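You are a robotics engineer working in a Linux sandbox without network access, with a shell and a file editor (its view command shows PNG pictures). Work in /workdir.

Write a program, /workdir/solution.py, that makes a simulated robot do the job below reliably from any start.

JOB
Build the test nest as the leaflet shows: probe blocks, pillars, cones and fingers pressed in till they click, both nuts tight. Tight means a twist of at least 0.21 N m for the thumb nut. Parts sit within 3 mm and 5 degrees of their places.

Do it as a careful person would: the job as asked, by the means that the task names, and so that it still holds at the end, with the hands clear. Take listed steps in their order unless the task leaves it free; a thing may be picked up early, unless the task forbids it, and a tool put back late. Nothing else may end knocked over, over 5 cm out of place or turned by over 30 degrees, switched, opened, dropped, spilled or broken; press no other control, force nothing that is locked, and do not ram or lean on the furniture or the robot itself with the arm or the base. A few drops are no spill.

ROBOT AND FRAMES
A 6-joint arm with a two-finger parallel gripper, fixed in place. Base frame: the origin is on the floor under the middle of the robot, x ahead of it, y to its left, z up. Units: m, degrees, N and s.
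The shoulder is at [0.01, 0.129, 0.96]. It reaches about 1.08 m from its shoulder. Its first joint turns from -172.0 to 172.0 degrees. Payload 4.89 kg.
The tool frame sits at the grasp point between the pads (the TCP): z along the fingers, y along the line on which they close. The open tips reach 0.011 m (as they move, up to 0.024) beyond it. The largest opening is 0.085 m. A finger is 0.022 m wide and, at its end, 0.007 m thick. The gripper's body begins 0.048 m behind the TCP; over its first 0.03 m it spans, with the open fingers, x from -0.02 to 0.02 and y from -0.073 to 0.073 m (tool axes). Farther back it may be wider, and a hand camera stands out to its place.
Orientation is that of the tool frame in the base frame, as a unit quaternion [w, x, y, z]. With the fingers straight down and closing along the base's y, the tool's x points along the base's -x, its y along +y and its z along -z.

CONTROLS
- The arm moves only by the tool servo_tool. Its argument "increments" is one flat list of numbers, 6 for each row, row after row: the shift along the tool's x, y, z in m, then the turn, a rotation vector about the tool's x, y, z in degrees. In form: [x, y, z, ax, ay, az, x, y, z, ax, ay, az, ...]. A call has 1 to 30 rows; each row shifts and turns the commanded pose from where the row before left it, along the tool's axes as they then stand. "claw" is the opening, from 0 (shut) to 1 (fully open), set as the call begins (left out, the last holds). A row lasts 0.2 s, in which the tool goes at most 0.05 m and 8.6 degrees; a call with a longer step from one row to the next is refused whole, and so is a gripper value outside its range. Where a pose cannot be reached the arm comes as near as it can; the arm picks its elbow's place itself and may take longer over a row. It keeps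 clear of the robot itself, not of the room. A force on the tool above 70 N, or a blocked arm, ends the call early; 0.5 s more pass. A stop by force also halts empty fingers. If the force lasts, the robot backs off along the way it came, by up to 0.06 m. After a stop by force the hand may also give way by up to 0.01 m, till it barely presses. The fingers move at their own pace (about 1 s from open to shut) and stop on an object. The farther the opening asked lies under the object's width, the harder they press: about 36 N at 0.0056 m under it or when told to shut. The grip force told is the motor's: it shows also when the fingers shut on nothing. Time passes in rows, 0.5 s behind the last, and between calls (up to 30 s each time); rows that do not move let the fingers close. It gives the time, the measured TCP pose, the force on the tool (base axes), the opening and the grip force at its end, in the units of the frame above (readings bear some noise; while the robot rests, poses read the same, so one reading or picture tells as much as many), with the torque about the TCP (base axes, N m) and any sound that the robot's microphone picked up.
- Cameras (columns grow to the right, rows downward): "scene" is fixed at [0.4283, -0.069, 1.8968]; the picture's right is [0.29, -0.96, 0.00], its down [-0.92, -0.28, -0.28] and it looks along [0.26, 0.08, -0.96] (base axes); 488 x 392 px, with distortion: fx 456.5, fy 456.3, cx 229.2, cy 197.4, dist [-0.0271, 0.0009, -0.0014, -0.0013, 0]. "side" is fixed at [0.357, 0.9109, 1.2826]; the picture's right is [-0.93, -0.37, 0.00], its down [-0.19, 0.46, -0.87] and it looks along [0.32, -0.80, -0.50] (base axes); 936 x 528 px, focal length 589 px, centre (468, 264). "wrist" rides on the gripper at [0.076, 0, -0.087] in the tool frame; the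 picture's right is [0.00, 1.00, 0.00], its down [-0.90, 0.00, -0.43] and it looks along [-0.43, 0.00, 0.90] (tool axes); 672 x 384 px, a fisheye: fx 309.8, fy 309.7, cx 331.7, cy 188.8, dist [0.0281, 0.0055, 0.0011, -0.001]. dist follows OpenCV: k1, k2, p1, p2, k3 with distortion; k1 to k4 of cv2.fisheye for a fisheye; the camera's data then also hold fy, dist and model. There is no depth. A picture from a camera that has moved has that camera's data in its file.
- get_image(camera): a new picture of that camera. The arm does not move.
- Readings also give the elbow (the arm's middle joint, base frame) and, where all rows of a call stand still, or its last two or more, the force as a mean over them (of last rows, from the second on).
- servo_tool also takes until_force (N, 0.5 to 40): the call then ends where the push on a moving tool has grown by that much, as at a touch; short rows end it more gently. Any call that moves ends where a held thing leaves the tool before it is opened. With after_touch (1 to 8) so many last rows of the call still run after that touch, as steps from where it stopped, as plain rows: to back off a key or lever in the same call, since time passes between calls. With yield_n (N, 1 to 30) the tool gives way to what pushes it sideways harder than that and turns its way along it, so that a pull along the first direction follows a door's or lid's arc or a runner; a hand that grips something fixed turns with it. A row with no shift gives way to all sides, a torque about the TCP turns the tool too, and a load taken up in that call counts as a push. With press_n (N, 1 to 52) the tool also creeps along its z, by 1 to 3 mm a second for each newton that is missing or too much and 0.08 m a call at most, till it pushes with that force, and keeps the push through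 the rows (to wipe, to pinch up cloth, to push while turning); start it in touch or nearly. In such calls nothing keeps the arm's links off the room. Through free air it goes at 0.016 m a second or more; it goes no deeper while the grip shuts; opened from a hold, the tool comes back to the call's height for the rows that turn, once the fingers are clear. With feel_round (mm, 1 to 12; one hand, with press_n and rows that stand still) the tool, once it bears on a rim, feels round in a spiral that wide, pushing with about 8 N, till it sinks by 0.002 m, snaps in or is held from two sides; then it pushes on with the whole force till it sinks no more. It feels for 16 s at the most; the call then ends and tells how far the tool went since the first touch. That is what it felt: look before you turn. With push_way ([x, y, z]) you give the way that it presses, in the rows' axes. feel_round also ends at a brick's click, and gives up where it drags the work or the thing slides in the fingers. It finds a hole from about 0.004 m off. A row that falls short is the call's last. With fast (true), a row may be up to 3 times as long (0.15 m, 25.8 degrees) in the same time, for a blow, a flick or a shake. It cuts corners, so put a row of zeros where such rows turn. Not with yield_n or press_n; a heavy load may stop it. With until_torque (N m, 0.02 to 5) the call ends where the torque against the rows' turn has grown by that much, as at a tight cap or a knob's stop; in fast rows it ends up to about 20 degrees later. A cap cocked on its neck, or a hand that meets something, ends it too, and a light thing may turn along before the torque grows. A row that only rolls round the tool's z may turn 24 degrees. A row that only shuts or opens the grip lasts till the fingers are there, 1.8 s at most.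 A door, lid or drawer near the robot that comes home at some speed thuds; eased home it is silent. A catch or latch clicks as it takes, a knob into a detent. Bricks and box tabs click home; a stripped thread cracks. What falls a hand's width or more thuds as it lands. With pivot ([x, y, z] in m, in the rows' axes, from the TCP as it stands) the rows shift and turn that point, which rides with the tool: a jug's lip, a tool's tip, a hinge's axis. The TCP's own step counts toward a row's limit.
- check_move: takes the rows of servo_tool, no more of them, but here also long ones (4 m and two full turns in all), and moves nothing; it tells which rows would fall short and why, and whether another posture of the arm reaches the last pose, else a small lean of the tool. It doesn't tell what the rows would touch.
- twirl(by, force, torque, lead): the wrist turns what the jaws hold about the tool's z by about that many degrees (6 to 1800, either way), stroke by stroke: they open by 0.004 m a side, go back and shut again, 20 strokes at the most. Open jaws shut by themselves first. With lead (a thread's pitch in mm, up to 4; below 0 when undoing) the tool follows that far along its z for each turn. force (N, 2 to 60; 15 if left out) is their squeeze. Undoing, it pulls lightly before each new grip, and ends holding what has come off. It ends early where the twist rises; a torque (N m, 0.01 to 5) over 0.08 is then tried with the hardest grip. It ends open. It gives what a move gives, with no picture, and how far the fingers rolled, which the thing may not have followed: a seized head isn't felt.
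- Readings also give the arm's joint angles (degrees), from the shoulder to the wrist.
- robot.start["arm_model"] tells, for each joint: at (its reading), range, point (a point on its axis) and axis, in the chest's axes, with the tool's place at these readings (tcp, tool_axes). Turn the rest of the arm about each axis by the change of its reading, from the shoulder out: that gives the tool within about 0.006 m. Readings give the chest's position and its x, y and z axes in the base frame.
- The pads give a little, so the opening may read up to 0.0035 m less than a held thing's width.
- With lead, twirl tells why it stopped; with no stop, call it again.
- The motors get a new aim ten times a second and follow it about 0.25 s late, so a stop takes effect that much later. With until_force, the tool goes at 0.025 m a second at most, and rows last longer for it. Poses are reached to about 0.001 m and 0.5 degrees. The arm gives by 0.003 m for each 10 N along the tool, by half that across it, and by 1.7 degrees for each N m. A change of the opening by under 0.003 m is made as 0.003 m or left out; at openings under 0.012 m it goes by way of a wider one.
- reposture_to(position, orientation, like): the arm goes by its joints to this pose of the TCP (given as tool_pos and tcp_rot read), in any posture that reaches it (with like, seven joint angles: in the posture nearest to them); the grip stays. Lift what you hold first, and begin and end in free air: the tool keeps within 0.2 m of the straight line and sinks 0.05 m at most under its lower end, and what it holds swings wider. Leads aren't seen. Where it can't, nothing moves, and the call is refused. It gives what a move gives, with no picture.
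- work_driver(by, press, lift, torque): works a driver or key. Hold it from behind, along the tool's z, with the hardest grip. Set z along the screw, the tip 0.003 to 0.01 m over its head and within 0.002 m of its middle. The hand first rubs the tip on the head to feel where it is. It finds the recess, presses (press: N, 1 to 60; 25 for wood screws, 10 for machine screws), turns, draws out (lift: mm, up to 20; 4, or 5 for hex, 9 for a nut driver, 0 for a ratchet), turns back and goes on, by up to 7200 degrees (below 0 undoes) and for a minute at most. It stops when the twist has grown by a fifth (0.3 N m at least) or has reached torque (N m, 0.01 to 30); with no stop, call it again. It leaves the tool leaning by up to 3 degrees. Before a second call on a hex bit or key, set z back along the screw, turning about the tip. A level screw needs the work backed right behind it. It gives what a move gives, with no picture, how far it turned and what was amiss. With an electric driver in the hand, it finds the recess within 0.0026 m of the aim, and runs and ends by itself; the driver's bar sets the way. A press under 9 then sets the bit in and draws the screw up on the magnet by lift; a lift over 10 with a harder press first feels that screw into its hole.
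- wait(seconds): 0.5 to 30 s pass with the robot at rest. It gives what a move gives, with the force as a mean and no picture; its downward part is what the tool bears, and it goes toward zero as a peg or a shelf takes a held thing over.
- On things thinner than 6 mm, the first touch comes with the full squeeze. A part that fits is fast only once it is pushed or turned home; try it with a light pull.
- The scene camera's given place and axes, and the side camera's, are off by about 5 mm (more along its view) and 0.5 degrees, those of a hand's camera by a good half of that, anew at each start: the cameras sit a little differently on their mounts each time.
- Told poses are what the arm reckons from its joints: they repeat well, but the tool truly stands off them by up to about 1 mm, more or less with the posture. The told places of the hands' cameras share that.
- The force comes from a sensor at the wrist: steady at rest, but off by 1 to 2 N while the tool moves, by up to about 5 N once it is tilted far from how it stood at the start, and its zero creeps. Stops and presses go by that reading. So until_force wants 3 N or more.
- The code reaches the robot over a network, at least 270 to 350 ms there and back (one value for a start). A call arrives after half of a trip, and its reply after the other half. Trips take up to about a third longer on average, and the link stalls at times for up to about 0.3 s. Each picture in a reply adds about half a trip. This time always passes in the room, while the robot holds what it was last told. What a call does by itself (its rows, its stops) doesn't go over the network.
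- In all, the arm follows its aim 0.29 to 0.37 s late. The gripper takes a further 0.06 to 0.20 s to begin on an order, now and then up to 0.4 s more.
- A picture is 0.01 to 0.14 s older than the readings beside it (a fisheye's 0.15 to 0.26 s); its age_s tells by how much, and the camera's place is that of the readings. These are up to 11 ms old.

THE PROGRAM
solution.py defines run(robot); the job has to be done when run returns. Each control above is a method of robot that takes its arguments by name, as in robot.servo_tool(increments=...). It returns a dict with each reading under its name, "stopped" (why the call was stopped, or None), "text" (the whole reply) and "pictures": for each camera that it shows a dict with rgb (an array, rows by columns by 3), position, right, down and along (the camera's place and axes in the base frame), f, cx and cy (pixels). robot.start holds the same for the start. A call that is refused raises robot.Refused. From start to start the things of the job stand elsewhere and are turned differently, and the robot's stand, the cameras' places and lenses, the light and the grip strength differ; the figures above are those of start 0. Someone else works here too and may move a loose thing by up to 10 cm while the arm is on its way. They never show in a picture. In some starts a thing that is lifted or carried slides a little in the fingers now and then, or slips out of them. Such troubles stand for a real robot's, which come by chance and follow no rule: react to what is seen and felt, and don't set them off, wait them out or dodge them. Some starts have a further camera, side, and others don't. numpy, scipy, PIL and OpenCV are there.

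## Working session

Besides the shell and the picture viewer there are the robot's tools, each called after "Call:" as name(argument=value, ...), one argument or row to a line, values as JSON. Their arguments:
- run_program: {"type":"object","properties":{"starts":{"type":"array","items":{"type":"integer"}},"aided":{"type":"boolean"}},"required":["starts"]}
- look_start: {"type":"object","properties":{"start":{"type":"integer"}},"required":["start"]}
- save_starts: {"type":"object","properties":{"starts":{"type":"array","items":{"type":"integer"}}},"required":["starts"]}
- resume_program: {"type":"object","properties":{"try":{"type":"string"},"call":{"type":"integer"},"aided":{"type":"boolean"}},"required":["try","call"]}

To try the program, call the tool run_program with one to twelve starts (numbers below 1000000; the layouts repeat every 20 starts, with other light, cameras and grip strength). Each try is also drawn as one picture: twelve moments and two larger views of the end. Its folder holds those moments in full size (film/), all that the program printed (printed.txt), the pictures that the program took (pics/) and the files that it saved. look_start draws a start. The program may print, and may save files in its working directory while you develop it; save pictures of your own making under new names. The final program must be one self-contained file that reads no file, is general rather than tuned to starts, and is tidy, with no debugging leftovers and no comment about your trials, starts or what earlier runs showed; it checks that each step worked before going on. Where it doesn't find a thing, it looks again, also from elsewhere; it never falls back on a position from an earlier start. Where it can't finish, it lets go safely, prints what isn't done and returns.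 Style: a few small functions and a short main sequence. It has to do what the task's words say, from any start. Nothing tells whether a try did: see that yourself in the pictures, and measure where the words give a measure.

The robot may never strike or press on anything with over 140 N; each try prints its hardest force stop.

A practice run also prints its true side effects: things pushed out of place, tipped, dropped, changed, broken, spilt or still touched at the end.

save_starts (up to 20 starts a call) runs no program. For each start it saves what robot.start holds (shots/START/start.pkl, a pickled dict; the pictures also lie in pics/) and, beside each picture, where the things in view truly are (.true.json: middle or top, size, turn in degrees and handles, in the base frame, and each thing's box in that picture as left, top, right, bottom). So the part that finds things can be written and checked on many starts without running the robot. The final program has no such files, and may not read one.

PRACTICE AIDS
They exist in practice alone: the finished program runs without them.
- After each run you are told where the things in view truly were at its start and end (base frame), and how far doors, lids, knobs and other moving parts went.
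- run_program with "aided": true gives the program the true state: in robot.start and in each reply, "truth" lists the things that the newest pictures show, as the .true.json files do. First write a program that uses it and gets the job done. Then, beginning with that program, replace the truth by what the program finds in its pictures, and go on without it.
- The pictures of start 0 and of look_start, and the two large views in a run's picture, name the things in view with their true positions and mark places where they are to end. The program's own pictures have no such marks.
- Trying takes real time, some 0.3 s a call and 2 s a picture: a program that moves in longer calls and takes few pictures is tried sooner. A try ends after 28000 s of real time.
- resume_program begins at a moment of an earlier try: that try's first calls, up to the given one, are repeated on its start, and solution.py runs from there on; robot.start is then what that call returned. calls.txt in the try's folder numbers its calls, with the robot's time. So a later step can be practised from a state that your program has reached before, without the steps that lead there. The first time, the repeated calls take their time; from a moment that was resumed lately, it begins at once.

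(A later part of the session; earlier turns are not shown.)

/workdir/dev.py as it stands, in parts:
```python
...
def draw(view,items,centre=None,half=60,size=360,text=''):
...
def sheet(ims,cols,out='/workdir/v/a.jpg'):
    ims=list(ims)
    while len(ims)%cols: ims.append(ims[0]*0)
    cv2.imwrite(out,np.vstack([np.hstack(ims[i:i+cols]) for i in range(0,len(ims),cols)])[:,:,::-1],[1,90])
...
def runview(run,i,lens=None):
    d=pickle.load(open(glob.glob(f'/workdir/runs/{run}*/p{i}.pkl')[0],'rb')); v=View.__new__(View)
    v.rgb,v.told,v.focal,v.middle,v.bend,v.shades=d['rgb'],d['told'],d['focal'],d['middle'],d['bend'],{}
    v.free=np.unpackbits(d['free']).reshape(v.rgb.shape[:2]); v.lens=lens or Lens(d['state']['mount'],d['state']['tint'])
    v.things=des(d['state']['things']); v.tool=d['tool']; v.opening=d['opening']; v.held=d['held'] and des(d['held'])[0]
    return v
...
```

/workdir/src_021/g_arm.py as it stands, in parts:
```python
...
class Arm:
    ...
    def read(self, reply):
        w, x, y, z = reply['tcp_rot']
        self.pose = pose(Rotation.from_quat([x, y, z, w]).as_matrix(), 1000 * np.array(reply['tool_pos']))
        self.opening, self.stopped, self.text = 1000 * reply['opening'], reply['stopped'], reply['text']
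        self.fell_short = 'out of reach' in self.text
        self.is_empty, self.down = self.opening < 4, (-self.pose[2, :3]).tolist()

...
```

Call:
run_program(
  starts=[103,112,113,118,100,102,104,105,108,110,116,117],
)

```text
start 103: the program ran to its end; ended at 2020 s after 898 calls; force stops 0; side effects: none; picture: runs/022_start103/film.png
truly, at the start (base frame, m): nest base middle [0.745, 0.084, 0.8], turned -93.0 degrees; carrier plate middle [0.619, -0.174, 0.771], turned -85.0 degrees; reference board middle [0.819, -0.125, 0.764], turned -102.0 degrees; spacer sleeve middle [0.897, -0.318, 0.76], turned 63.0 degrees; spacer sleeve middle [0.899, -0.269, 0.76], turned -70.0 degrees; press bar middle [0.614, 0.103, 0.762], turned -95.0 degrees; red probe block middle [0.849, 0.252, 0.753], turned -18.0 degrees; blue probe block middle [0.526, 0.314, 0.749], turned 84.0 degrees; yellow probe block middle [0.958, 0.401, 0.752], turned 96.0 degrees; support pillar middle [0.544, 0.256, 0.747], turned -171.0 degrees; support pillar middle [0.864, 0.382, 0.747], turned 43.0 degrees; support pillar middle [0.689, 0.235, 0.747], turned -1.0 degrees; support pillar middle [0.881, 0.269, 0.747], turned 142.0 degrees; guide cone middle [0.782, 0.516, 0.746], turned 95.0 degrees; guide cone middle [0.55, 0.384, 0.746], turned -53.0 degrees; guide cone middle [0.544, 0.084, 0.746], turned -114.0 degrees
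truly, at the end (base frame, m): nest base middle [0.745, 0.084, 0.8], turned -93.0 degrees; carrier plate middle [0.744, 0.084, 0.801], turned -93.0 degrees; reference board middle [0.819, -0.125, 0.764], turned -102.0 degrees; spacer sleeve middle [0.897, -0.318, 0.76], turned 63.0 degrees; spacer sleeve middle [0.899, -0.269, 0.76], turned -70.0 degrees; press bar middle [0.614, 0.103, 0.762], turned -95.0 degrees; red probe block middle [0.765, 0.122, 0.773], turned 87.0 degrees; blue probe block middle [0.717, 0.085, 0.773], turned 87.0 degrees; yellow probe block middle [0.764, 0.048, 0.773], turned 87.0 degrees; support pillar middle [0.691, 0.165, 0.769], turned 175.0 degrees; support pillar middle [0.682, 0.009, 0.769], turned -28.0 degrees; support pillar middle [0.798, 0.002, 0.769], turned 38.0 degrees; support pillar middle [0.807, 0.158, 0.769], turned 119.0 degrees; guide cone middle [0.67, 0.368, 0.769], turned 116.0 degrees; guide cone middle [0.68, 0.047, 0.8], turned 109.0 degrees; guide cone middle [0.778, 0.151, 0.8], turned 144.0 degrees
step 11 end

start 112: the program ran to its end; ended at 2298 s after 870 calls; force stops 0; side effects: none; picture: runs/022_start112/film.png
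truly, at the start (base frame, m): nest base middle [0.734, 0.061, 0.8], turned -75.0 degrees; carrier plate middle [0.578, -0.225, 0.771], turned -89.0 degrees; reference board middle [0.758, -0.155, 0.764], turned -88.0 degrees; spacer sleeve middle [0.73, -0.378, 0.76], turned 148.0 degrees; spacer sleeve middle [0.557, -0.083, 0.76], turned 104.0 degrees; press bar middle [0.546, 0.098, 0.762], turned -91.0 degrees; red probe block middle [0.836, 0.333, 0.75], turned 51.0 degrees; blue probe block middle [0.501, 0.358, 0.749], turned -88.0 degrees; yellow probe block middle [0.728, 0.235, 0.754], turned 7.0 degrees; support pillar middle [0.579, 0.492, 0.747], turned 115.0 degrees; support pillar middle [0.503, 0.445, 0.747], turned -21.0 degrees; support pillar middle [0.8, 0.47, 0.747], turned -74.0 degrees; support pillar middle [0.679, 0.527, 0.747], turned -50.0 degrees; guide cone middle [0.594, 0.209, 0.746], turned 16.0 degrees; guide cone middle [0.771, 0.538, 0.746], turned 170.0 degrees; guide cone middle [0.839, 0.261, 0.746], turned -1.0 degrees
truly, at the end (base frame, m): nest base middle [0.734, 0.061, 0.8], turned -75.0 degrees; carrier plate middle [0.734, 0.061, 0.801], turned -75.0 degrees; reference board middle [0.734, 0.061, 0.802], turned -75.0 degrees; spacer sleeve middle [0.76, -0.034, 0.814], turned -141.0 degrees; spacer sleeve middle [0.708, 0.155, 0.814], turned 164.0 degrees; press bar middle [0.734, 0.06, 0.84], turned -75.0 degrees; red probe block middle [0.741, 0.104, 0.773], turned 105.0 degrees; blue probe block middle [0.707, 0.053, 0.773], turned 105.0 degrees; yellow probe block middle [0.764, 0.034, 0.773], turned 105.0 degrees; support pillar middle [0.769, 0.152, 0.769], turned -137.0 degrees; support pillar middle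 [0.657, 0.121, 0.769], turned -7.0 degrees; support pillar middle [0.699, -0.03, 0.769], turned -111.0 degrees; support pillar middle [0.81, 0.001, 0.769], turned -163.0 degrees; guide cone middle [0.783, 0.116, 0.8], turned 156.0 degrees; guide cone middle [0.745, 0.136, 0.8], turned 121.0 degrees; guide cone middle [0.723, -0.013, 0.8], turned 38.0 degrees
step 19 end

start 113: the program ran to its end; ended at 2134 s after 966 calls; force stops 0; side effects: none; picture: runs/022_start113/film.png
truly, at the start (base frame, m): nest base middle [0.698, -0.086, 0.8], turned -93.0 degrees; carrier plate middle [0.595, -0.355, 0.771], turned -90.0 degrees; reference board middle [0.766, -0.311, 0.764], turned -72.0 degrees; spacer sleeve middle [0.792, -0.421, 0.768], turned 155.0 degrees; spacer sleeve middle [0.496, -0.271, 0.76], turned 106.0 degrees; press bar middle [0.535, -0.099, 0.761], turned -99.0 degrees; red probe block middle [0.822, 0.084, 0.75], turned 113.0 degrees; blue probe block middle [0.884, 0.237, 0.749], turned 172.0 degrees; yellow probe block middle [0.685, 0.14, 0.767], turned -90.0 degrees; support pillar middle [0.729, 0.086, 0.747], turned -15.0 degrees; support pillar middle [0.599, 0.06, 0.747], turned -132.0 degrees; support pillar middle [0.852, 0.165, 0.747], turned -1.0 degrees; support pillar middle [0.645, 0.332, 0.747], turned 163.0 degrees; guide cone middle [0.9, 0.297, 0.746], turned -41.0 degrees; guide cone middle [0.486, 0.267, 0.746], turned 108.0 degrees; guide cone middle [0.497, 0.184, 0.746], turned 113.0 degrees
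truly, at the end (base frame, m): nest base middle [0.698, -0.086, 0.8], turned -93.0 degrees; carrier plate middle [0.698, -0.086, 0.801], turned -93.0 degrees; reference board middle [0.698, -0.086, 0.802], turned -93.0 degrees; spacer sleeve middle [0.703, 0.012, 0.814], turned -146.0 degrees; spacer sleeve middle [0.693, -0.184, 0.814], turned 155.0 degrees; press bar middle [0.593, -0.093, 0.754], turned -91.0 degrees; red probe block middle [0.718, -0.047, 0.773], turned 87.0 degrees; blue probe block middle [0.67, -0.084, 0.773], turned -93.0 degrees; yellow probe block middle [0.718, -0.121, 0.773], turned -93.0 degrees; support pillar middle [0.644, -0.005, 0.769], turned -134.0 degrees; support pillar middle [0.752, -0.167, 0.769], turned 32.0 degrees; support pillar middle [0.76, -0.011, 0.769], turned -69.0 degrees; guide cone middle [0.665, -0.153, 0.8], turned 65.0 degrees; guide cone middle [0.635, -0.123, 0.8], turned 38.0 degrees; guide cone middle [0.731, -0.019, 0.8], turned 14.0 degrees; guide cone middle [0.761, -0.049, 0.8], turned -39.0 degrees
step 15 end

start 118: the program ran to its end; ended at 2368 s after 884 calls; force stops 0; side effects: none; picture: runs/022_start118/film.png
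truly, at the start (base frame, m): nest base middle [0.616, 0.078, 0.8], turned -85.0 degrees; carrier plate middle [0.488, -0.209, 0.771], turned -86.0 degrees; reference board middle [0.659, -0.136, 0.764], turned -82.0 degrees; spacer sleeve middle [0.902, -0.268, 0.76], turned 5.0 degrees; spacer sleeve middle [0.553, -0.371, 0.76], turned 103.0 degrees; press bar middle [0.408, 0.042, 0.755], turned 92.0 degrees; red probe block middle [0.78, 0.329, 0.75], turned -5.0 degrees; blue probe block middle [0.434, 0.462, 0.767], turned -139.0 degrees; yellow probe block middle [0.479, 0.585, 0.752], turned -119.0 degrees; support pillar middle [0.375, 0.49, 0.747], turned 132.0 degrees; support pillar middle [0.515, 0.511, 0.747], turned 126.0 degrees; support pillar middle [0.405, 0.219, 0.747], turned 60.0 degrees; support pillar middle [0.698, 0.234, 0.747], turned -173.0 degrees; guide cone middle [0.756, 0.411, 0.746], turned 48.0 degrees; guide cone middle [0.499, -0.034, 0.746], turned -154.0 degrees; guide cone middle [0.453, 0.206, 0.746], turned -15.0 degrees
truly, at the end (base frame, m): nest base middle [0.615, 0.078, 0.8], turned -85.0 degrees; carrier plate middle [0.615, 0.077, 0.801], turned -85.0 degrees; reference board middle [0.616, 0.078, 0.802], turned -86.0 degrees; spacer sleeve middle [0.624, -0.02, 0.814], turned -33.0 degrees; spacer sleeve middle [0.607, 0.175, 0.813], turned 177.0 degrees; press bar middle [0.616, 0.077, 0.839], turned 95.0 degrees; red probe block middle [0.63, 0.119, 0.773], turned 95.0 degrees; blue probe block middle [0.587, 0.076, 0.773], turned -85.0 degrees; yellow probe block middle [0.64, 0.046, 0.773], turned 95.0 degrees; support pillar middle [0.564, -0.005, 0.769], turned 22.0 degrees; support pillar middle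 [0.667, 0.161, 0.769], turned -36.0 degrees; support pillar middle [0.68, 0.005, 0.769], turned 77.0 degrees; support pillar middle [0.551, 0.151, 0.769], turned -33.0 degrees; guide cone middle [0.557, 0.033, 0.8], turned 99.0 degrees; guide cone middle [0.591, 0.006, 0.8], turned 87.0 degrees; guide cone middle [0.674, 0.122, 0.8], turned 84.0 degrees
step 19 end

start 100: the program ran to its end; ended at 2670 s after 981 calls; force stops 0; side effects: none; picture: runs/022_start100/film.png
truly, at the start (base frame, m): nest base middle [0.768, 0.058, 0.8], turned 87.0 degrees; carrier plate middle [0.613, -0.345, 0.765], turned -123.0 degrees; reference board middle [0.833, -0.15, 0.764], turned -92.0 degrees; spacer sleeve middle [0.889, -0.442, 0.76], turned -172.0 degrees; spacer sleeve middle [0.928, -0.258, 0.76], turned -155.0 degrees; press bar middle [0.636, 0.062, 0.762], turned -90.0 degrees; red probe block middle [0.55, 0.274, 0.75], turned -127.0 degrees; blue probe block middle [0.525, 0.399, 0.749], turned -163.0 degrees; yellow probe block middle [0.878, 0.246, 0.752], turned 115.0 degrees; support pillar middle [0.56, 0.335, 0.747], turned 92.0 degrees; support pillar middle [0.73, 0.482, 0.747], turned 169.0 degrees; support pillar middle [0.693, 0.483, 0.747], turned -25.0 degrees; support pillar middle [0.528, 0.218, 0.747], turned -149.0 degrees; guide cone middle [0.643, 0.512, 0.746], turned -155.0 degrees; guide cone middle [0.589, 0.507, 0.746], turned -166.0 degrees; guide cone middle [0.555, 0.144, 0.746], turned -72.0 degrees
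truly, at the end (base frame, m): nest base middle [0.769, 0.058, 0.8], turned 87.0 degrees; carrier plate middle [0.768, 0.059, 0.801], turned 87.0 degrees; reference board middle [0.767, 0.059, 0.802], turned 88.0 degrees; spacer sleeve middle [0.773, 0.156, 0.814], turned -160.0 degrees; spacer sleeve middle [0.764, -0.04, 0.814], turned -99.0 degrees; press bar middle [0.769, 0.058, 0.839], turned -93.0 degrees; red probe block middle [0.749, 0.019, 0.773], turned 87.0 degrees; blue probe block middle [0.797, 0.057, 0.773], turned 87.0 degrees; yellow probe block middle [0.748, 0.093, 0.773], turned 87.0 degrees; support pillar middle [0.823, -0.023, 0.769], turned 16.0 degrees; support pillar middle [0.707, -0.017, 0.769], turned 13.0 degrees; support pillar middle [0.714, 0.139, 0.769], turned 75.0 degrees; support pillar middle [0.83, 0.133, 0.769], turned -156.0 degrees; guide cone middle [0.705, 0.022, 0.8], turned 98.0 degrees; guide cone middle [0.801, 0.126, 0.8], turned 180.0 degrees; guide cone middle [0.831, 0.096, 0.8], turned 113.0 degrees
step 19 end

start 102: the program ran to its end; ended at 2410 s after 920 calls; force stops 0; side effects: none; picture: runs/022_start102/film.png
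truly, at the start (base frame, m): nest base middle [0.779, -0.034, 0.8], turned -176.0 degrees; carrier plate middle [0.632, -0.325, 0.771], turned 95.0 degrees; reference board middle [0.842, -0.265, 0.764], turned 88.0 degrees; spacer sleeve middle [0.72, -0.485, 0.76], turned 144.0 degrees; spacer sleeve middle [0.889, -0.437, 0.76], turned 92.0 degrees; press bar middle [0.56, -0.007, 0.746], turned 90.0 degrees; red probe block middle [0.709, 0.391, 0.75], turned -90.0 degrees; blue probe block middle [0.735, 0.104, 0.749], turned -94.0 degrees; yellow probe block middle [0.649, 0.431, 0.752], turned 136.0 degrees; support pillar middle [0.786, 0.402, 0.747], turned -4.0 degrees; support pillar middle [0.873, 0.12, 0.747], turned -56.0 degrees; support pillar middle [0.62, 0.14, 0.747], turned -2.0 degrees; support pillar middle [0.863, 0.345, 0.747], turned -54.0 degrees; guide cone middle [0.619, 0.38, 0.746], turned -2.0 degrees; guide cone middle [0.855, 0.256, 0.746], turned -14.0 degrees; guide cone middle [0.667, 0.117, 0.746], turned 83.0 degrees
truly, at the end (base frame, m): nest base middle [0.779, -0.034, 0.8], turned -176.0 degrees; carrier plate middle [0.778, -0.035, 0.801], turned -176.0 degrees; reference board middle [0.778, -0.035, 0.802], turned -176.0 degrees; spacer sleeve middle [0.681, -0.042, 0.814], turned -169.0 degrees; spacer sleeve middle [0.877, -0.027, 0.814], turned 116.0 degrees; press bar middle [0.779, -0.034, 0.84], turned -176.0 degrees; red probe block middle [0.82, -0.049, 0.773], turned -176.0 degrees; blue probe block middle [0.777, -0.006, 0.773], turned 4.0 degrees; yellow probe block middle [0.747, -0.059, 0.773], turned 4.0 degrees; support pillar middle [0.697, 0.018, 0.769], turned -90.0 degrees; support pillar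 middle [0.705, -0.098, 0.769], turned -26.0 degrees; support pillar middle [0.852, 0.03, 0.769], turned -126.0 degrees; guide cone middle [0.823, -0.093, 0.8], turned 174.0 degrees; guide cone middle [0.707, -0.01, 0.8], turned 95.0 degrees; guide cone middle [0.734, 0.024, 0.8], turned 33.0 degrees; guide cone middle [0.849, -0.059, 0.8], turned 33.0 degrees
step 19 end

start 104: the program ran to its end; ended at 3186 s after 1253 calls; force stops 0; side effects: none; picture: runs/022_start104/film.png
truly, at the start (base frame, m): nest base middle [0.621, -0.077, 0.8], turned -88.0 degrees; carrier plate middle [0.56, -0.334, 0.771], turned -93.0 degrees; reference board middle [0.716, -0.32, 0.764], turned -91.0 degrees; spacer sleeve middle [0.538, -0.511, 0.76], turned 139.0 degrees; spacer sleeve middle [0.637, -0.544, 0.76], turned 143.0 degrees; press bar middle [0.5, -0.07, 0.762], turned -90.0 degrees; red probe block middle [0.591, 0.086, 0.753], turned -92.0 degrees; blue probe block middle [0.83, 0.286, 0.749], turned -47.0 degrees; yellow probe block middle [0.764, -0.04, 0.752], turned 115.0 degrees; support pillar middle [0.441, 0.347, 0.747], turned 55.0 degrees; support pillar middle [0.463, 0.107, 0.747], turned 88.0 degrees; support pillar middle [0.785, 0.195, 0.747], turned 39.0 degrees; support pillar middle [0.546, 0.091, 0.747], turned -84.0 degrees; guide cone middle [0.765, 0.273, 0.746], turned -118.0 degrees; guide cone middle [0.744, 0.162, 0.746], turned -32.0 degrees; guide cone middle [0.423, 0.203, 0.746], turned -127.0 degrees
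truly, at the end (base frame, m): nest base middle [0.62, -0.077, 0.8], turned -88.0 degrees; carrier plate middle [0.62, -0.077, 0.801], turned -87.0 degrees; reference board middle [0.62, -0.077, 0.802], turned -87.0 degrees; spacer sleeve middle [0.615, 0.021, 0.814], turned -158.0 degrees; spacer sleeve middle [0.624, -0.175, 0.814], turned 176.0 degrees; press bar middle [0.62, -0.077, 0.84], turned -87.0 degrees; red probe block middle [0.636, -0.036, 0.773], turned 92.0 degrees; blue probe block middle [0.592, -0.078, 0.773], turned 92.0 degrees; yellow probe block middle [0.643, -0.11, 0.773], turned 92.0 degrees; support pillar middle [0.558, -0.001, 0.769], turned -16.0 degrees; support pillar middle [0.681, -0.152, 0.769], turned -76.0 degrees; support pillar middle [0.674, 0.004, 0.769], turned -47.0 degrees; support pillar middle [0.565, -0.157, 0.769], turned -70.0 degrees; guide cone middle [0.679, -0.034, 0.8], turned 93.0 degrees; guide cone middle [0.56, -0.12, 0.8], turned -42.0 degrees; guide cone middle [0.593, -0.148, 0.8], turned 50.0 degrees
step 19 end

start 105: the program ran to its end; ended at 2189 s after 811 calls; force stops 0; side effects: none; picture: runs/022_start105/film.png
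truly, at the start (base frame, m): nest base middle [0.717, 0.026, 0.8], turned -86.0 degrees; carrier plate middle [0.573, -0.29, 0.771], turned -78.0 degrees; reference board middle [0.757, -0.186, 0.764], turned -10.0 degrees; spacer sleeve middle [0.85, -0.295, 0.76], turned -93.0 degrees; spacer sleeve middle [0.907, -0.356, 0.76], turned 152.0 degrees; press bar middle [0.539, 0.039, 0.755], turned -90.0 degrees; red probe block middle [0.685, 0.385, 0.767], turned -90.0 degrees; blue probe block middle [0.563, 0.502, 0.749], turned -145.0 degrees; yellow probe block middle [0.85, 0.415, 0.752], turned 131.0 degrees; support pillar middle [0.54, 0.187, 0.747], turned -104.0 degrees; support pillar middle [0.507, 0.29, 0.747], turned 75.0 degrees; support pillar middle [0.501, 0.215, 0.747], turned -7.0 degrees; support pillar middle [0.858, 0.221, 0.747], turned -40.0 degrees; guide cone middle [0.841, 0.185, 0.746], turned -56.0 degrees; guide cone middle [0.799, 0.181, 0.746], turned 58.0 degrees; guide cone middle [0.851, 0.356, 0.746], turned -76.0 degrees
truly, at the end (base frame, m): nest base middle [0.715, 0.026, 0.8], turned -85.0 degrees; carrier plate middle [0.714, 0.026, 0.801], turned -85.0 degrees; reference board middle [0.715, 0.027, 0.802], turned -85.0 degrees; spacer sleeve middle [0.722, -0.071, 0.814], turned -42.0 degrees; spacer sleeve middle [0.706, 0.124, 0.814], turned 163.0 degrees; press bar middle [0.714, 0.027, 0.84], turned -85.0 degrees; red probe block middle [0.729, 0.068, 0.773], turned -85.0 degrees; blue probe block middle [0.687, 0.024, 0.773], turned 95.0 degrees; yellow probe block middle [0.739, -0.006, 0.773], turned 95.0 degrees; support pillar middle [0.766, 0.109, 0.769], turned 81.0 degrees; support pillar middle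 [0.65, 0.099, 0.769], turned -114.0 degrees; support pillar middle [0.779, -0.047, 0.769], turned 59.0 degrees; guide cone middle [0.772, 0.071, 0.8], turned 36.0 degrees; guide cone middle [0.738, 0.097, 0.8], turned 90.0 degrees; guide cone middle [0.656, -0.019, 0.8], turned 60.0 degrees; guide cone middle [0.69, -0.045, 0.8], turned 81.0 degrees
step 19 end

start 108: the program ran to its end; ended at 2943 s after 1221 calls; force stops 0; side effects: none; picture: runs/022_start108/film.png
truly, at the start (base frame, m): nest base middle [0.589, 0.123, 0.8], turned -93.0 degrees; carrier plate middle [0.5, -0.131, 0.771], turned -90.0 degrees; reference board middle [0.661, -0.122, 0.764], turned -84.0 degrees; spacer sleeve middle [0.542, -0.353, 0.76], turned 3.0 degrees; spacer sleeve middle [0.65, -0.239, 0.76], turned -71.0 degrees; press bar middle [0.443, 0.17, 0.762], turned -75.0 degrees; red probe block middle [0.4, 0.455, 0.75], turned -48.0 degrees; blue probe block middle [0.584, 0.574, 0.749], turned -142.0 degrees; yellow probe block middle [0.788, 0.369, 0.752], turned 47.0 degrees; support pillar middle [0.397, 0.346, 0.747], turned -121.0 degrees; support pillar middle [0.439, 0.581, 0.747], turned 166.0 degrees; support pillar middle [0.762, 0.398, 0.747], turned -38.0 degrees; support pillar middle [0.703, 0.279, 0.747], turned -63.0 degrees; guide cone middle [0.508, 0.555, 0.746], turned 6.0 degrees; guide cone middle [0.448, 0.537, 0.746], turned 19.0 degrees; guide cone middle [0.732, 0.121, 0.746], turned 41.0 degrees
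truly, at the end (base frame, m): nest base middle [0.589, 0.123, 0.8], turned -93.0 degrees; carrier plate middle [0.589, 0.122, 0.802], turned -93.0 degrees; reference board middle [0.589, 0.123, 0.803], turned -93.0 degrees; spacer sleeve middle [0.594, 0.221, 0.813], turned 74.0 degrees; spacer sleeve middle [0.584, 0.025, 0.816], turned -42.0 degrees; press bar middle [0.589, 0.123, 0.841], turned -93.0 degrees; red probe block middle [0.609, 0.162, 0.773], turned 87.0 degrees; blue probe block middle [0.561, 0.124, 0.773], turned 87.0 degrees; yellow probe block middle [0.609, 0.088, 0.773], turned 87.0 degrees; support pillar middle [0.651, 0.198, 0.769], turned 124.0 degrees; support pillar middle [0.527, 0.048, 0.769], turned 32.0 degrees; support pillar middle [0.535, 0.204, 0.769], turned 66.0 degrees; support pillar middle [0.643, 0.042, 0.769], turned -66.0 degrees; guide cone middle [0.555, 0.055, 0.801], turned 40.0 degrees; guide cone middle [0.623, 0.19, 0.8], turned 126.0 degrees; guide cone middle [0.525, 0.086, 0.801], turned 112.0 degrees
step 17 end

start 110: the program ran to its end; ended at 2372 s after 895 calls; force stops 0; side effects: none; picture: runs/022_start110/film.png
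truly, at the start (base frame, m): nest base middle [0.638, 0.106, 0.8], turned -78.0 degrees; carrier plate middle [0.483, -0.2, 0.771], turned -93.0 degrees; reference board middle [0.644, -0.115, 0.764], turned 82.0 degrees; spacer sleeve middle [0.451, -0.016, 0.76], turned 95.0 degrees; spacer sleeve middle [0.854, -0.185, 0.76], turned 170.0 degrees; press bar middle [0.45, 0.13, 0.762], turned -90.0 degrees; red probe block middle [0.406, 0.356, 0.753], turned -160.0 degrees; blue probe block middle [0.404, 0.489, 0.761], turned -94.0 degrees; yellow probe block middle [0.725, 0.418, 0.752], turned -164.0 degrees; support pillar middle [0.641, 0.536, 0.747], turned 45.0 degrees; support pillar middle [0.43, 0.579, 0.747], turned 104.0 degrees; support pillar middle [0.5, 0.565, 0.747], turned 110.0 degrees; support pillar middle [0.44, 0.268, 0.747], turned 139.0 degrees; guide cone middle [0.38, 0.329, 0.746], turned -99.0 degrees; guide cone middle [0.694, 0.429, 0.746], turned -109.0 degrees; guide cone middle [0.72, 0.298, 0.746], turned 31.0 degrees
truly, at the end (base frame, m): nest base middle [0.637, 0.106, 0.8], turned -78.0 degrees; carrier plate middle [0.638, 0.105, 0.801], turned -78.0 degrees; reference board middle [0.638, 0.105, 0.802], turned -78.0 degrees; spacer sleeve middle [0.616, 0.202, 0.814], turned 153.0 degrees; spacer sleeve middle [0.658, 0.01, 0.814], turned -150.0 degrees; press bar middle [0.637, 0.106, 0.84], turned -78.0 degrees; red probe block middle [0.647, 0.149, 0.773], turned 102.0 degrees; blue probe block middle [0.61, 0.099, 0.773], turned 102.0 degrees; yellow probe block middle [0.666, 0.077, 0.773], turned 102.0 degrees; support pillar middle [0.597, 0.017, 0.769], turned -58.0 degrees; support pillar middle [0.711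, 0.042, 0.769], turned -114.0 degrees; support pillar middle [0.678, 0.194, 0.769], turned -40.0 degrees; support pillar middle [0.564, 0.17, 0.769], turned -97.0 degrees; guide cone middle [0.586, 0.053, 0.8], turned 58.0 degrees; guide cone middle [0.69, 0.157, 0.8], turned 79.0 degrees; guide cone middle [0.623, 0.031, 0.8], turned 127.0 degrees
step 19 end

start 116: the program ran to its end; ended at 2289 s after 825 calls; force stops 0; side effects: none; picture: runs/022_start116/film.png
truly, at the start (base frame, m): nest base middle [0.67, 0.119, 0.8], turned -96.0 degrees; carrier plate middle [0.508, -0.167, 0.771], turned -93.0 degrees; reference board middle [0.708, -0.09, 0.764], turned -85.0 degrees; spacer sleeve middle [0.863, -0.187, 0.76], turned -75.0 degrees; spacer sleeve middle [0.885, -0.137, 0.76], turned -148.0 degrees; press bar middle [0.5, 0.13, 0.762], turned -90.0 degrees; red probe block middle [0.601, 0.582, 0.75], turned -8.0 degrees; blue probe block middle [0.493, 0.566, 0.749], turned -108.0 degrees; yellow probe block middle [0.77, 0.298, 0.752], turned 11.0 degrees; support pillar middle [0.789, 0.492, 0.747], turned -96.0 degrees; support pillar middle [0.555, 0.578, 0.747], turned 43.0 degrees; support pillar middle [0.442, 0.121, 0.747], turned 122.0 degrees; support pillar middle [0.43, 0.366, 0.747], turned -84.0 degrees; guide cone middle [0.552, 0.2, 0.746], turned -161.0 degrees; guide cone middle [0.548, 0.24, 0.746], turned -30.0 degrees; guide cone middle [0.811, 0.497, 0.746], turned 42.0 degrees
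truly, at the end (base frame, m): nest base middle [0.669, 0.119, 0.8], turned -96.0 degrees; carrier plate middle [0.669, 0.118, 0.801], turned -96.0 degrees; reference board middle [0.67, 0.119, 0.802], turned -96.0 degrees; spacer sleeve middle [0.679, 0.217, 0.814], turned 2.0 degrees; spacer sleeve middle [0.66, 0.021, 0.814], turned -110.0 degrees; press bar middle [0.67, 0.119, 0.84], turned -96.0 degrees; red probe block middle [0.691, 0.157, 0.773], turned 84.0 degrees; blue probe block middle [0.641, 0.122, 0.773], turned 84.0 degrees; yellow probe block middle [0.688, 0.083, 0.773], turned 84.0 degrees; support pillar middle [0.619, 0.202, 0.769], turned -48.0 degrees; support pillar middle [0.735, 0.191, 0.769], turned 4.0 degrees; support pillar middle [0.719, 0.035, 0.769], turned 35.0 degrees; support pillar middle [0.604, 0.047, 0.769], turned -2.0 degrees; guide cone middle [0.604, 0.085, 0.8], turned 77.0 degrees; guide cone middle [0.632, 0.053, 0.8], turned 13.0 degrees; guide cone middle [0.735, 0.152, 0.8], turned 52.0 degrees
step 19 end

start 117: the program ran to its end; ended at 2505 s after 919 calls; force stops 0; side effects: none; picture: runs/022_start117/film.png
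truly, at the start (base frame, m): nest base middle [0.778, 0.006, 0.8], turned -92.0 degrees; carrier plate middle [0.65, -0.26, 0.771], turned -88.0 degrees; reference board middle [0.868, -0.208, 0.764], turned -66.0 degrees; spacer sleeve middle [0.779, -0.366, 0.76], turned -88.0 degrees; spacer sleeve middle [0.991, -0.29, 0.76], turned -48.0 degrees; press bar middle [0.646, 0.006, 0.762], turned -83.0 degrees; red probe block middle [0.925, 0.153, 0.75], turned 170.0 degrees; blue probe block middle [0.677, 0.488, 0.749], turned 110.0 degrees; yellow probe block middle [0.915, 0.019, 0.752], turned -127.0 degrees; support pillar middle [0.745, 0.179, 0.747], turned -118.0 degrees; support pillar middle [0.587, 0.17, 0.747], turned -94.0 degrees; support pillar middle [0.901, 0.229, 0.747], turned -139.0 degrees; support pillar middle [0.655, 0.189, 0.747], turned 176.0 degrees; guide cone middle [0.685, 0.158, 0.746], turned 50.0 degrees; guide cone middle [0.966, 0.341, 0.746], turned -121.0 degrees; guide cone middle [0.584, 0.005, 0.746], turned -43.0 degrees
truly, at the end (base frame, m): nest base middle [0.778, 0.006, 0.8], turned -92.0 degrees; carrier plate middle [0.778, 0.006, 0.801], turned -92.0 degrees; reference board middle [0.779, 0.007, 0.802], turned -93.0 degrees; spacer sleeve middle [0.782, 0.104, 0.814], turned 1.0 degrees; spacer sleeve middle [0.775, -0.092, 0.814], turned -71.0 degrees; press bar middle [0.778, 0.006, 0.839], turned -92.0 degrees; red probe block middle [0.798, 0.046, 0.773], turned 88.0 degrees; blue probe block middle [0.75, 0.008, 0.773], turned 88.0 degrees; yellow probe block middle [0.799, -0.028, 0.773], turned 88.0 degrees; support pillar middle [0.839, 0.082, 0.769], turned -44.0 degrees; support pillar middle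 [0.833, -0.074, 0.769], turned -150.0 degrees; support pillar middle [0.717, -0.069, 0.769], turned -53.0 degrees; guide cone middle [0.842, 0.044, 0.8], turned 39.0 degrees; guide cone middle [0.715, -0.031, 0.8], turned 75.0 degrees; guide cone middle [0.746, -0.062, 0.8], turned 125.0 degrees; guide cone middle [0.811, 0.074, 0.8], turned 121.0 degrees
step 19 end
```

```bash
cd /workdir; grep -h "Trying\|Stopped\|Looking" runs/022_*/out.txt | sed 's/[0-9.]\+/N/g' | sort | uniq -c | sort -rn | cut -c1-170; python lg.py 022_start103 8 11 -q | grep -v "^ [a-z]* [a-z]* *\[\|^ [a-z ]*\[.*sc[01]...$" | cut -c1-200 | head -90
```

```text
      8 Trying again: the arm was stopped on its way: stopped in row N: the held thing left the tool; the commanded pose is now the measured oneN
      5 Trying again: the fingers shut to N mm on the coneN
      2 Trying again: the fingers stopped N mm short of the thumb nutN
      2 Trying again: the cone did not clickN
      1 Trying again: the thumb nut has slipped outN
      1 Trying again: the fingers stopped N mm short of the pillarN
      1 Trying again: the fingers stopped N mm short of the coneN
      1 Trying again: the fingers shut to N mm on the yellow blockN
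      1 Trying again: the fingers shut to N mm on the thumb nutN
      1 Trying again: the fingers shut to N mm on the pillarN
      1 Trying again: the finger did not clickN
      1 Stopped: no thumb nut can be takenN Not fitted: thumb nut, finger, fingerN
      1 Stopped: no press bar can be takenN Not fitted: press bar, thumb nut, thumb nut, finger, fingerN
      1 Stopped: no cone can be takenN Not fitted: cone, board, sleeve, sleeve, press bar, thumb nut, thumb nut, finger, fingerN
      1 Looking again: the base was not foundN
== 022_start103
STEP 8 cone c411 t988 real1516 cpu115
 inspect p98 cone [665.4 577.5 745.9] tilt88 yaw-20 sc0.69 -> cone [666.3 577.1 745.7] tilt90 yaw-20 sc0.82
 move cone set_down goal [-5. 3.7 6. ] up0.0 w12 worth0.83 short0.0 spread5 pick tilt0 cam0.0 slant0 at [661.6 578.8 764.1]
 aim p99 held [ 0.3 1.7 -0.8 -0.1 0. -0. ] sc0.27>0.75 T [708. 361.2 779.5]
 inspect p101 cone [703.3 358.5 761. ] tilt90 yaw-150 sc1.00 -> cone [704.6 360. 761.3] tilt90 yaw-150 sc0.94
 move cone set_down goal [-25. -40. 0.] up1.0 w12 worth0.06 short3.3 spread5 pick tilt20 cam-0.3 slant70 at [699.7 357.1 781.9]
 aim p102 held [-0.2 2.3 0.1 0. 0. 0. ] sc0.20>0.20 T [661. 403.4 770. ]
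 inspect p104 cone [668.1 383.3 765. ] tilt0 yaw15 sc1.00 -> cone [669.1 384.6 765.1] tilt0 yaw15 sc0.93
 move cone press_in goal [-40. 61.5 8. ] up1.0 w12 worth0.54 short0.0 spread5 pick tilt0 cam0.0 slant0 at [669.1 384.6 781.4]
 aim p105 held [ 0.1 -0.2 0.4 -0. -0. -0. ] sc0.15>0.15 T [809.7 119.6 820.7]
STEP 9 cone c460 t1103 real1646 cpu124
 inspect p107 cone [543.8 82.1 744.5] tilt89 yaw-113 sc0.66 -> cone [544.2 81.8 745.8] tilt90 yaw-114 sc0.75
 move cone set_down goal [45. 3.7 6. ] up-0.0 w12 worth0.83 short0.0 spread5 pick tilt0 cam-0.0 slant0 at [546.2 86.3 764.1]
 aim p108 held [ 0.4 0.8 0. 0.1 -0. 0. ] sc0.71>0.77 T [708.1 311.1 780.6]
 inspect p110 cone [703.6 308.5 761. ] tilt90 yaw-150 sc1.00 -> cone [703.8 308. 761.4] tilt90 yaw-150 sc0.94
 move cone set_down goal [-25. -40. 0.] up1.0 w12 worth0.06 short3.3 spread5 pick tilt20 cam-0.3 slant70 at [698.9 305.2 782. ]
 aim p111 held [-0.1 1.5 -0. -0. -0. 0. ] sc0.17>0.21 T [661.1 403.2 771.1]
 inspect p113 cone [668.1 383.3 765. ] tilt0 yaw15 sc1.00 -> cone [669.6 384.6 764.9] tilt0 yaw-2 sc0.93
 move cone press_in goal [-69. 30. 8.] up1.0 w12 worth0.54 short0.0 spread5 pick tilt0 cam0.0 slant0 at [669.6 384.6 781.2]
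 aim p114 held [-0.4 0.8 -2.7 -0.1 -0. -0. ] sc0.11>0.42 T [780.1 150.5 820.1]
STEP 10 cone c509 t1212 real1772 cpu132
 inspect p116 cone [551.5 382.7 745.1] tilt86 yaw-51 sc0.63 -> cone [553. 381.9 745.8] tilt90 yaw-53 sc0.77
 move cone set_down goal [-5. 3.7 6. ] up-0.0 w12 worth0.82 short0.0 spread5 pick tilt0 cam0.0 slant0 at [548.2 388.4 764.1]
 aim p117 held [ 0.4 1.5 -0.9 -0.1 -0. 0. ] sc0.46>0.80 T [710.1 362.4 779.6]
 inspect p119 cone [703.3 358.5 761. ] tilt90 yaw-150 sc1.00 -> cone [705.9 357.6 761.1] tilt90 yaw-149 sc0.95
 move cone set_down goal [-25. -40. 0.] up1.0 w12 worth0.06 short3.3 spread5 pick tilt20 cam-0.3 slant70 at [700.9 354.7 781.7]
 aim p120 held [-0. 0.7 -0. -0. -0. 0. ] sc0.28>0.25 T [660.9 403.6 770.3]
 inspect p122 cone [668.1 383.3 765. ] tilt0 yaw15 sc1.00 -> cone [669. 384.8 764.8] tilt0 yaw16 sc0.93
 move cone press_in goal [ 40. -61.5 8. ] up1.0 w12 worth0.54 short0.0 spread5 pick tilt0 cam0.0 slant0 at [669. 384.8 781.1]
 aim p123 held [-0. -0.3 0.5 -0. 0. -0. ] sc0.37>0.28 T [681.8 47.7 820.2]
STEP 11 cone c557 t1329 real1963 cpu141
 inspect p125 cone [783.3 518.1 745.7] tilt94 yaw92 sc0.62 -> cone [783.3 518.9 745.6] tilt90 yaw94 sc0.84
 move cone set_down goal [-0. 5. 6.] up-0.0 w12 worth0.83 short0.0 spread5 pick tilt0 cam0.0 slant0 at [783.7 513.9 763.9]
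 aim p126 held [-0.1 1.4 -0.8 -0. -0. -0. ] sc0.57>0.75 T [707.9 358.5 779.9]
 inspect p128 cone [703.3 358.5 761. ] tilt90 yaw-180 sc1.00 -> cone [704.6 359.6 761. ] tilt90 yaw180 sc0.93
 move cone set_down goal [-25. -40. 0.] up1.0 w12 worth0.07 short3.3 spread5 pick tilt20 cam-0.3 slant70 at [698.9 359.6 781.7]
 aim p129 held [-0. 2.3 0.2 0.1 0. -0. ] sc0.25>0.21 T [662.5 403.9 770.7]
 inspect p131 cone [668.1 383.3 765. ] tilt0 yaw15 sc1.00 -> cone [669.3 384.8 765. ] tilt0 yaw14 sc0.93
 move cone press_in goal [ 69. -30. 8.] up1.0 w12 worth0.54 short0.0 spread5 pick tilt0 cam-0.0 slant0 at [669.3 384.8 781.3]
 inspect p133 cone [677.9 309.6 763. ] tilt0 yaw11 sc0.93 -> None (cone [834. 450.7 767.1] tilt90 yaw105 sc0.36)
 survey p151 mount [ 0.9 1. -0.1 -0.3 0.1 0.1]
Trying again: the arm was stopped on its way: r 5: the held thing left the tool.
 nest p159 [ 0.1 -0.5 0.1] sc0.58
 inspect p161 cone [672. 363.6 768. ] tilt91 yaw-74 sc0.49 -> None (cone [840.4 282.2 760.9] tilt90 yaw104 sc0.30)
 inspect p165 cone [805.7 -51.9 746. ] tilt90 yaw-15 sc0.67 -> None (cone [684.8 72.7 799.9] tilt90 yaw-100 sc0.45)
 inspect p165 cone [678.1 108.8 806. ] tilt96 yaw-84 sc0.39 -> None (cone [684.8 72.7 799.9] tilt90 yaw-100 sc0.45)
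 inspect p167 cone [ 652.1 -575.3 746.2] tilt90 yaw167 sc0.30 -> None (cone [ 514.7 -499.4 746. ] tilt90 yaw-18 sc0.43)
 inspect p169 cone [ 728.3 -560.8 760.5] tilt91 yaw-179 sc0.27 -> None (cone [ 694.5 -580.7 746. ] tilt90 yaw-120 sc0.25)
 inspect p171 cone [ 748.3 -579.6 759.9] tilt91 yaw33 sc0.26 -> None (cone [ 778.8 -391.7 745.9] tilt90 yaw117 sc0.31)
 survey p189 mount [ 0.9 1. -0.1 -0.3 0.1 0.1]
 inspect p191 cone [671.5 372.8 766.1] tilt92 yaw86 sc0.49 -> None (cone [841. 433.8 759.3] tilt90 yaw105 sc0.40)
 inspect p193 cone [681.9 138.3 796.2] tilt89 yaw78 sc0.42 -> None (cone [514.5 83. 752.8] tilt90 yaw-79 sc0.31)
 inspect p197 cone [667.3 369.5 767.6] tilt96 yaw167 sc0.67 -> None (cone [840.1 437.7 760. ] tilt90 yaw107 sc0.39)
 inspect p197 cone [825.6 315.9 818.9] tilt89 yaw106 sc0.34 -> None (cone [840.1 437.7 760. ] tilt90 yaw107 sc0.39)
 inspect p199 cone [1043.8 -571.2 752.5] tilt90 yaw167 sc0.32 -> None (cone [1056.3 -544.9 737.8] tilt91 yaw-171 sc0.00)
 inspect p203 cone [675.1 371. 767.3] tilt90 yaw37 sc0.75 -> None (cone [827.3 433.4 774.6] tilt90 yaw92 sc0.35)
 inspect p203 cone [571.6 309.8 745.7] tilt90 yaw76 sc0.32 -> None (cone [827.3 433.4 774.6] tilt90 yaw92 sc0.35)
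 survey p221 mount [ 0.9 1. -0.1 -0.3 0.1 0.1]
 inspect p223 cone [667.7 371.7 766.3] tilt91 yaw134 sc0.50 -> None (cone [836.9 431.7 764. ] tilt90 yaw105 sc0.37)
 inspect p225 cone [675.8 131.4 811.1] tilt88 yaw74 sc0.36 -> None (cone [506.4 146. 760.9] tilt90 yaw42 sc0.45)
 inspect p227 cone [716.4 749.9 747.4] tilt94 yaw167 sc0.33 -> None (cone [917.4 704.1 746. ] tilt90 yaw163 sc0.25)
 inspect p229 cone [692. 749.8 747.6] tilt93 yaw167 sc0.32 -> None (cone [736.4 717.9 751.3] tilt90 yaw180 sc0.29)
 inspect p233 cone [668.7 368. 768.8] tilt99 yaw-171 sc0.56 -> None (cone [839.3 432.1 761.1] tilt90 yaw106 sc0.37)
 inspect p233 cone [817.3 400.8 813.1] tilt90 yaw135 sc0.29 -> None (cone [839.3 432.1 761.1] tilt90 yaw106 sc0.37)
 survey p251 mount [ 0.9 1. -0.1 -0.3 0.1 0.1]
 inspect p253 cone [671.3 366.4 767.9] tilt90 yaw-78 sc0.49 -> None (cone [839.3 433.1 761.1] tilt90 yaw107 sc0.36)
 inspect p257 cone [ 513.6 -494.2 746. ] tilt90 yaw5 sc0.51 -> None (cone [ 682.3 -564. 745.9] tilt90 yaw77 sc0.33)
 inspect p257 cone [ 652.1 -574.2 753.6] tilt91 yaw167 sc0.35 -> None (cone [ 682.3 -564. 745.9] tilt90 yaw77 sc0.33)
 inspect p259 cone [808. 118.8 799.7] tilt88 yaw-142 sc0.34 -> None (cone [809. 119.8 803.7] tilt0 yaw-0 sc0.90)
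 inspect p261 cone [ 751.1 -577.2 743. ] tilt90 yaw162 sc0.33 -> None (cone [ 768.1 -578. 746. ] tilt90 yaw-14 sc0.26)
 inspect p263 cone [650.5 155.1 744.4] tilt90 yaw74 sc0.32 -> None (cone [725.1 -15.7 815.8] tilt90 yaw-101 sc0.47)
Stopped: no cone can be taken. Not fitted: cone, board, sleeve, sleeve, press bar, thumb nut, thumb nut, finger, finger.
END step 11 t2020 real3039 cpu287 end
```

```bash
cd /workdir && cat > t63.py <<'EOF'
exec(open('dev.py').read())
ims=[]
for i in (132,133,160,161,196,197):
    v=runview('022_start103',i); ims.append(draw(v,[],np.array([670,368,767.]),45,400,str(i)))
sheet(ims,3)
EOF
python t63.py
```

```text
(no output)
```

View /workdir/v/a.jpg

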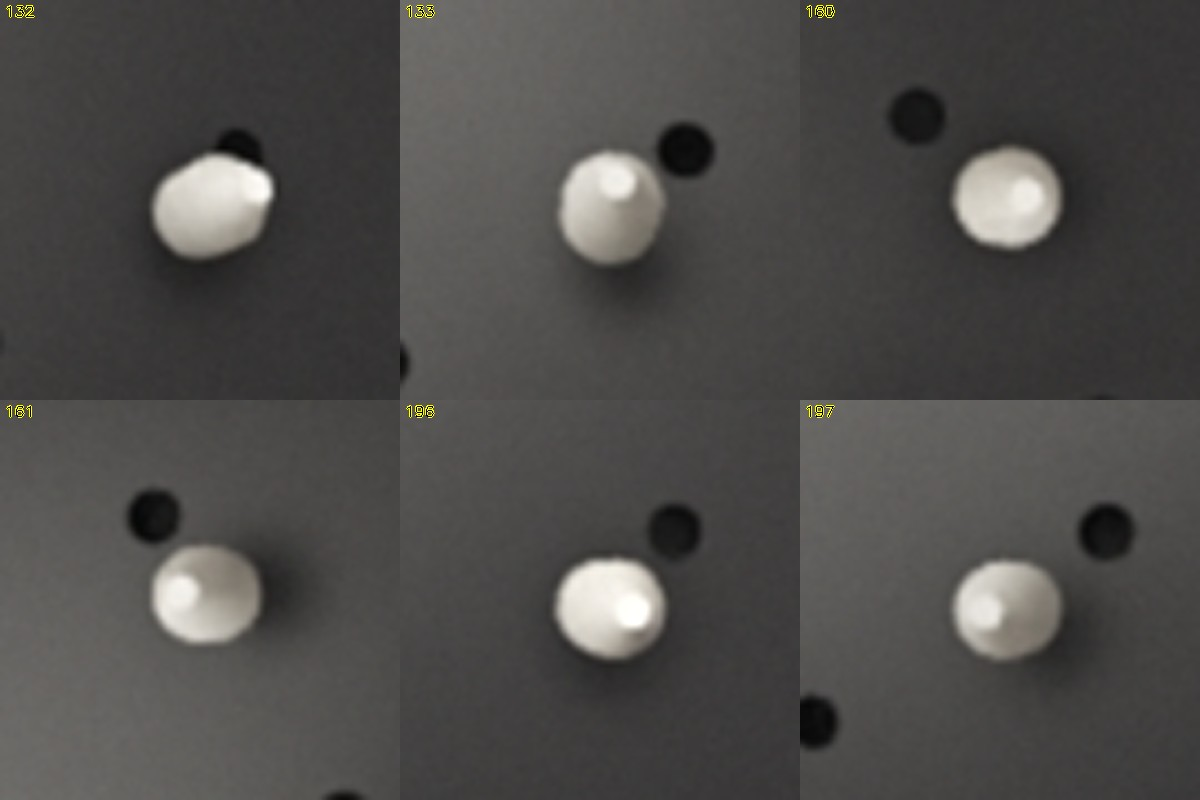

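```bash
cd /workdir && python lg.py 022_start113 15 15 | grep -v "^ [a-z ]*\[.*sc[01]...$" | cut -c1-210 | head -50; python lg.py 022_start108 16 17 | grep -v "^ [a-z ]*\[.*sc[01]...$" | cut -c1-210 | head -70
```

```text
== 022_start113
STEP 15 press bar c778 t1790 real2630 cpu201
 nest p202 [-0.5 -0.4 0.1] sc0.27
 inspect p204 press bar [535.4 -97.3 759.4] tilt29 yaw180 sc0.86 -> press bar [535.3 -97.5 760.5] tilt29 yaw179 sc0.86
 move press bar lower_on goal [-0. 0. 73.] up1.0 w30 worth1.00 short0.0 spread5 pick tilt29 cam0.0 slant5 at [525.6 -95.2 778.5]
 - c804 t1843 n3 {claw: 0.0} p[526.5 -95. 778.2] F[0.3, -0.5, 0.2] o30.0 
 - c806 t1847 n15 p[617.8 -88.6 865.4] F[0.4, -0.5, -0.4] o0.0 r 7: the held thing left the tool 
 inspect p208 press bar [593.6 -92. 753.5] tilt42 yaw-1 sc0.86 -> press bar [593.7 -92. 754.3] tilt42 yaw-1 sc0.84
 inspect p208 press bar [622.1 -90.6 769. ] tilt14 yaw-97 sc0.86 -> press bar [593.7 -92. 754.3] tilt42 yaw-1 sc0.84
Trying again: the arm was stopped on its way: r 7: the held thing left the tool.
 nest p216 [-0.8 -0.4 0.1] sc0.26
 inspect p218 press bar [593.7 -92. 754.3] tilt42 yaw-1 sc0.84 -> press bar [593.6 -92. 754. ] tilt42 yaw-1 sc0.84
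 survey p236 mount [ 0.3 -2. 5.8 0. -0. 0.1]
 hints [(finger, 0.32)]
 inspect p238 press bar [593.5 -92.1 753. ] tilt42 yaw-1 sc0.71 -> press bar [593.7 -92.2 753.7] tilt42 yaw-1 sc0.85
 survey p256 mount [ 0.3 -2. 5.8 0. -0. 0.1]
 hints [(finger, 0.31)]
 inspect p258 press bar [593.6 -92.1 753.3] tilt42 yaw-1 sc0.79 -> press bar [593.6 -92.1 753.7] tilt42 yaw-1 sc0.87
 survey p276 mount [ 0.3 -2. 5.8 0. -0. 0.1]
 hints [(finger, 0.32)]
 inspect p278 press bar [593.6 -92.2 753.1] tilt42 yaw-1 sc0.81 -> press bar [593.7 -92. 753.4] tilt42 yaw-1 sc0.84
Stopped: no press bar can be taken. Not fitted: press bar, thumb nut, thumb nut, finger, finger.
END step 15 t2134 real3174 cpu239 end
== 022_start108
STEP 16 thumb nut c918 t2180 real3355 cpu175
 nest p237 [ 0.1 -0.3 0.1] sc0.26
 inspect p239 thumb nut [ 547.3 -307.8 746.2] tilt0 yaw-0 sc0.89 -> thumb nut [ 546.8 -308.1 746.3] tilt0 yaw-1 sc0.92
 move thumb nut screw_on goal [-97.6 0. 85. ] up1.0 w30 worth0.71 short0.0 spread5 pick tilt0 cam0.0 slant0 at [ 546.8 -308.1 765.9]
 - c944 t2234 n3 {claw: 0.0} p[ 546.7 -307.5 766.3] F[0.2, -0.5, 0.3] o29.2 
 aim p240 held [ 0.9 0.1 0.6 -0. 0.4 -0. ] sc0.29>0.71 T [592.6 219.2 872. ]
 - c950 t2248 n5 {until_force: 4} p[592.6 219.4 879.4] F[0.6, -0.8, 0.1] o29.2 r 5: TOUCH 
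 - c951 t2314 n0 {by: 1800, force: 20, torque: 0.3, lead: (1.25)} p[593.5 220.5 877.6] F[0.1, -0.6, -0.3] o44.1 | fingers rolled: 1080.0 | strokes: 7
 - c952 t2316 n1 {until_force: 5} p[593.6 220.5 875.5] F[0.6, -0.4, 0.0] o44.1
 - c953 t2380 n0 {by: 1800, force: 20, torque: 0.3, lead: (1.25)} p[593.8 220.6 873.8] F[0.2, -0.6, -0.1] o42.0 | fingers rolled: 900.0 | strokes: 6
 - c954 t2381 n1 {until_force: 5} p[594.1 220.7 872.8] F[0.1, -0.8, -0.3] o42.0
 - c955 t2421 n0 {by: 1800, force: 20, torque: 0.3, lead: (1.25)} p[593.9 219.9 872.6] F[0.1, -0.8, -0.2] o41.6 the twist at the wrist rose to the torque asked for | fingers rolled: 258.0 | strokes: 4 | stopped
STEP 17 thumb nut c957 t2424 real3937 cpu179
 nest p248 [ 0.6 -0.4 0.1] sc0.26
 inspect p250 thumb nut [ 804. -259. 754.4] tilt10 yaw-1 sc0.69 -> thumb nut [ 803.3 -259. 746.4] tilt0 yaw-0 sc0.72
 move thumb nut screw_on goal [97.6 0. 85. ] up1.0 w30 worth0.61 short0.0 spread3 pick tilt0 cam0.0 slant0 at [ 803.3 -259. 766. ]
 - c982 t2480 n11 {until_force: 5} p[ 803.7 -258.8 770.5] F[0.1, -0.6, 1.0] o36.7 r 11: TOUCH 
Trying again: the fingers stopped 6 mm short of the thumb nut.
 nest p258 [ 0.5 -0.3 -0. ] sc0.26
 inspect p260 thumb nut [ 803.3 -259. 746.4] tilt0 yaw-0 sc0.72 -> thumb nut [ 803.2 -259.1 746.4] tilt0 yaw2 sc0.71
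 move thumb nut screw_on goal [97.6 0. 85. ] up1.0 w30 worth0.41 short0.0 spread1 pick tilt0 cam0.0 slant0 at [ 803.2 -259.1 766. ]
 - c1010 t2538 n11 {until_force: 5} p[ 803.5 -259.3 770.6] F[0.1, -0.4, 0.8] o35.3 r 11: TOUCH 
 - c1012 t2541 n3 {claw: 0.0} p[ 804.8 -259.5 777.1] F[2.1, 0.1, 9.2] o17.6 
Trying again: the fingers shut to 17.6 mm on the thumb nut.
 nest p268 [ 0.4 -0.4 0. ] sc0.26
 inspect p270 thumb nut [ 803.2 -259.1 746.4] tilt0 yaw2 sc0.71 -> thumb nut [ 800.3 -259.8 746. ] tilt0 yaw2 sc0.66
 move thumb nut screw_on goal [97.6 0. 85. ] up1.0 w30 worth0.06 short0.0 spread1 pick tilt0 cam0.0 slant0 at [ 800.3 -259.8 765.6]
 - c1039 t2599 n11 {until_force: 5} p[ 800.5 -260.4 770.7] F[0.5, -0.8, 0.6] o34.9 r 11: TOUCH 
 - c1041 t2602 n3 {claw: 0.0} p[ 800.5 -260.3 771.8] F[0.7, -1.3, -0.1] o28.3 
 aim p271 held [-1.3 0.1 3. 0. 0.1 0. ] sc0.12>0.53 T [582.5 24.5 877.8]
 - c1046 t2613 n5 {until_force: 4} p[582.6 24.6 891.2] F[0.6, -0.7, 0.6] o28.3 r 4: TOUCH 
 - c1047 t2620 n2 {press_n: 8, feel_round: 4} p[585.3 29.6 883.2] F[-0.8, -1.5, 1.7] o27.9 r 2: SANK | went: [0.0028, 0.0048, -0.0079] | r 2: SANK
 - c1049 t2641 n0 {by: 1800, force: 20, torque: 0.3, lead: (1.25)} p[584.7 25.4 883.2] F[0.1, -1.3, -0.3] o0.0 the grip shut on nothing | fingers rolled: 50.0 | strokes: 1 | stopped: the grip shut on nothing
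 inspect p273 thumb nut [585.1 25.8 867. ] tilt1 yaw-158 sc0.66 -> None (thumb nut [645.4 251.2 745.7] tilt0 yaw0 sc0.14)
 survey p291 mount [-1.3 -1.4 -5. -0.1 -0.1 -0.2]
 hints [(finger, 0.31)]
Trying again: the thumb nut has slipped out.
 nest p299 [ 0.7 -0.4 -0. ] sc0.26
 survey p317 mount [-1.3 -1.4 -5. -0.1 -0.1 -0.2]
 hints [(finger, 0.29)]
 survey p335 mount [-1.3 -1.4 -5. -0.1 -0.1 -0.2]
 hints []
 survey p353 mount [-1.3 -1.4 -5. -0.1 -0.1 -0.2]
 hints [(finger, 0.34)]
Stopped: no thumb nut can be taken. Not fitted: thumb nut, finger, finger.
END step 17 t2942 real4680 cpu215 end
```

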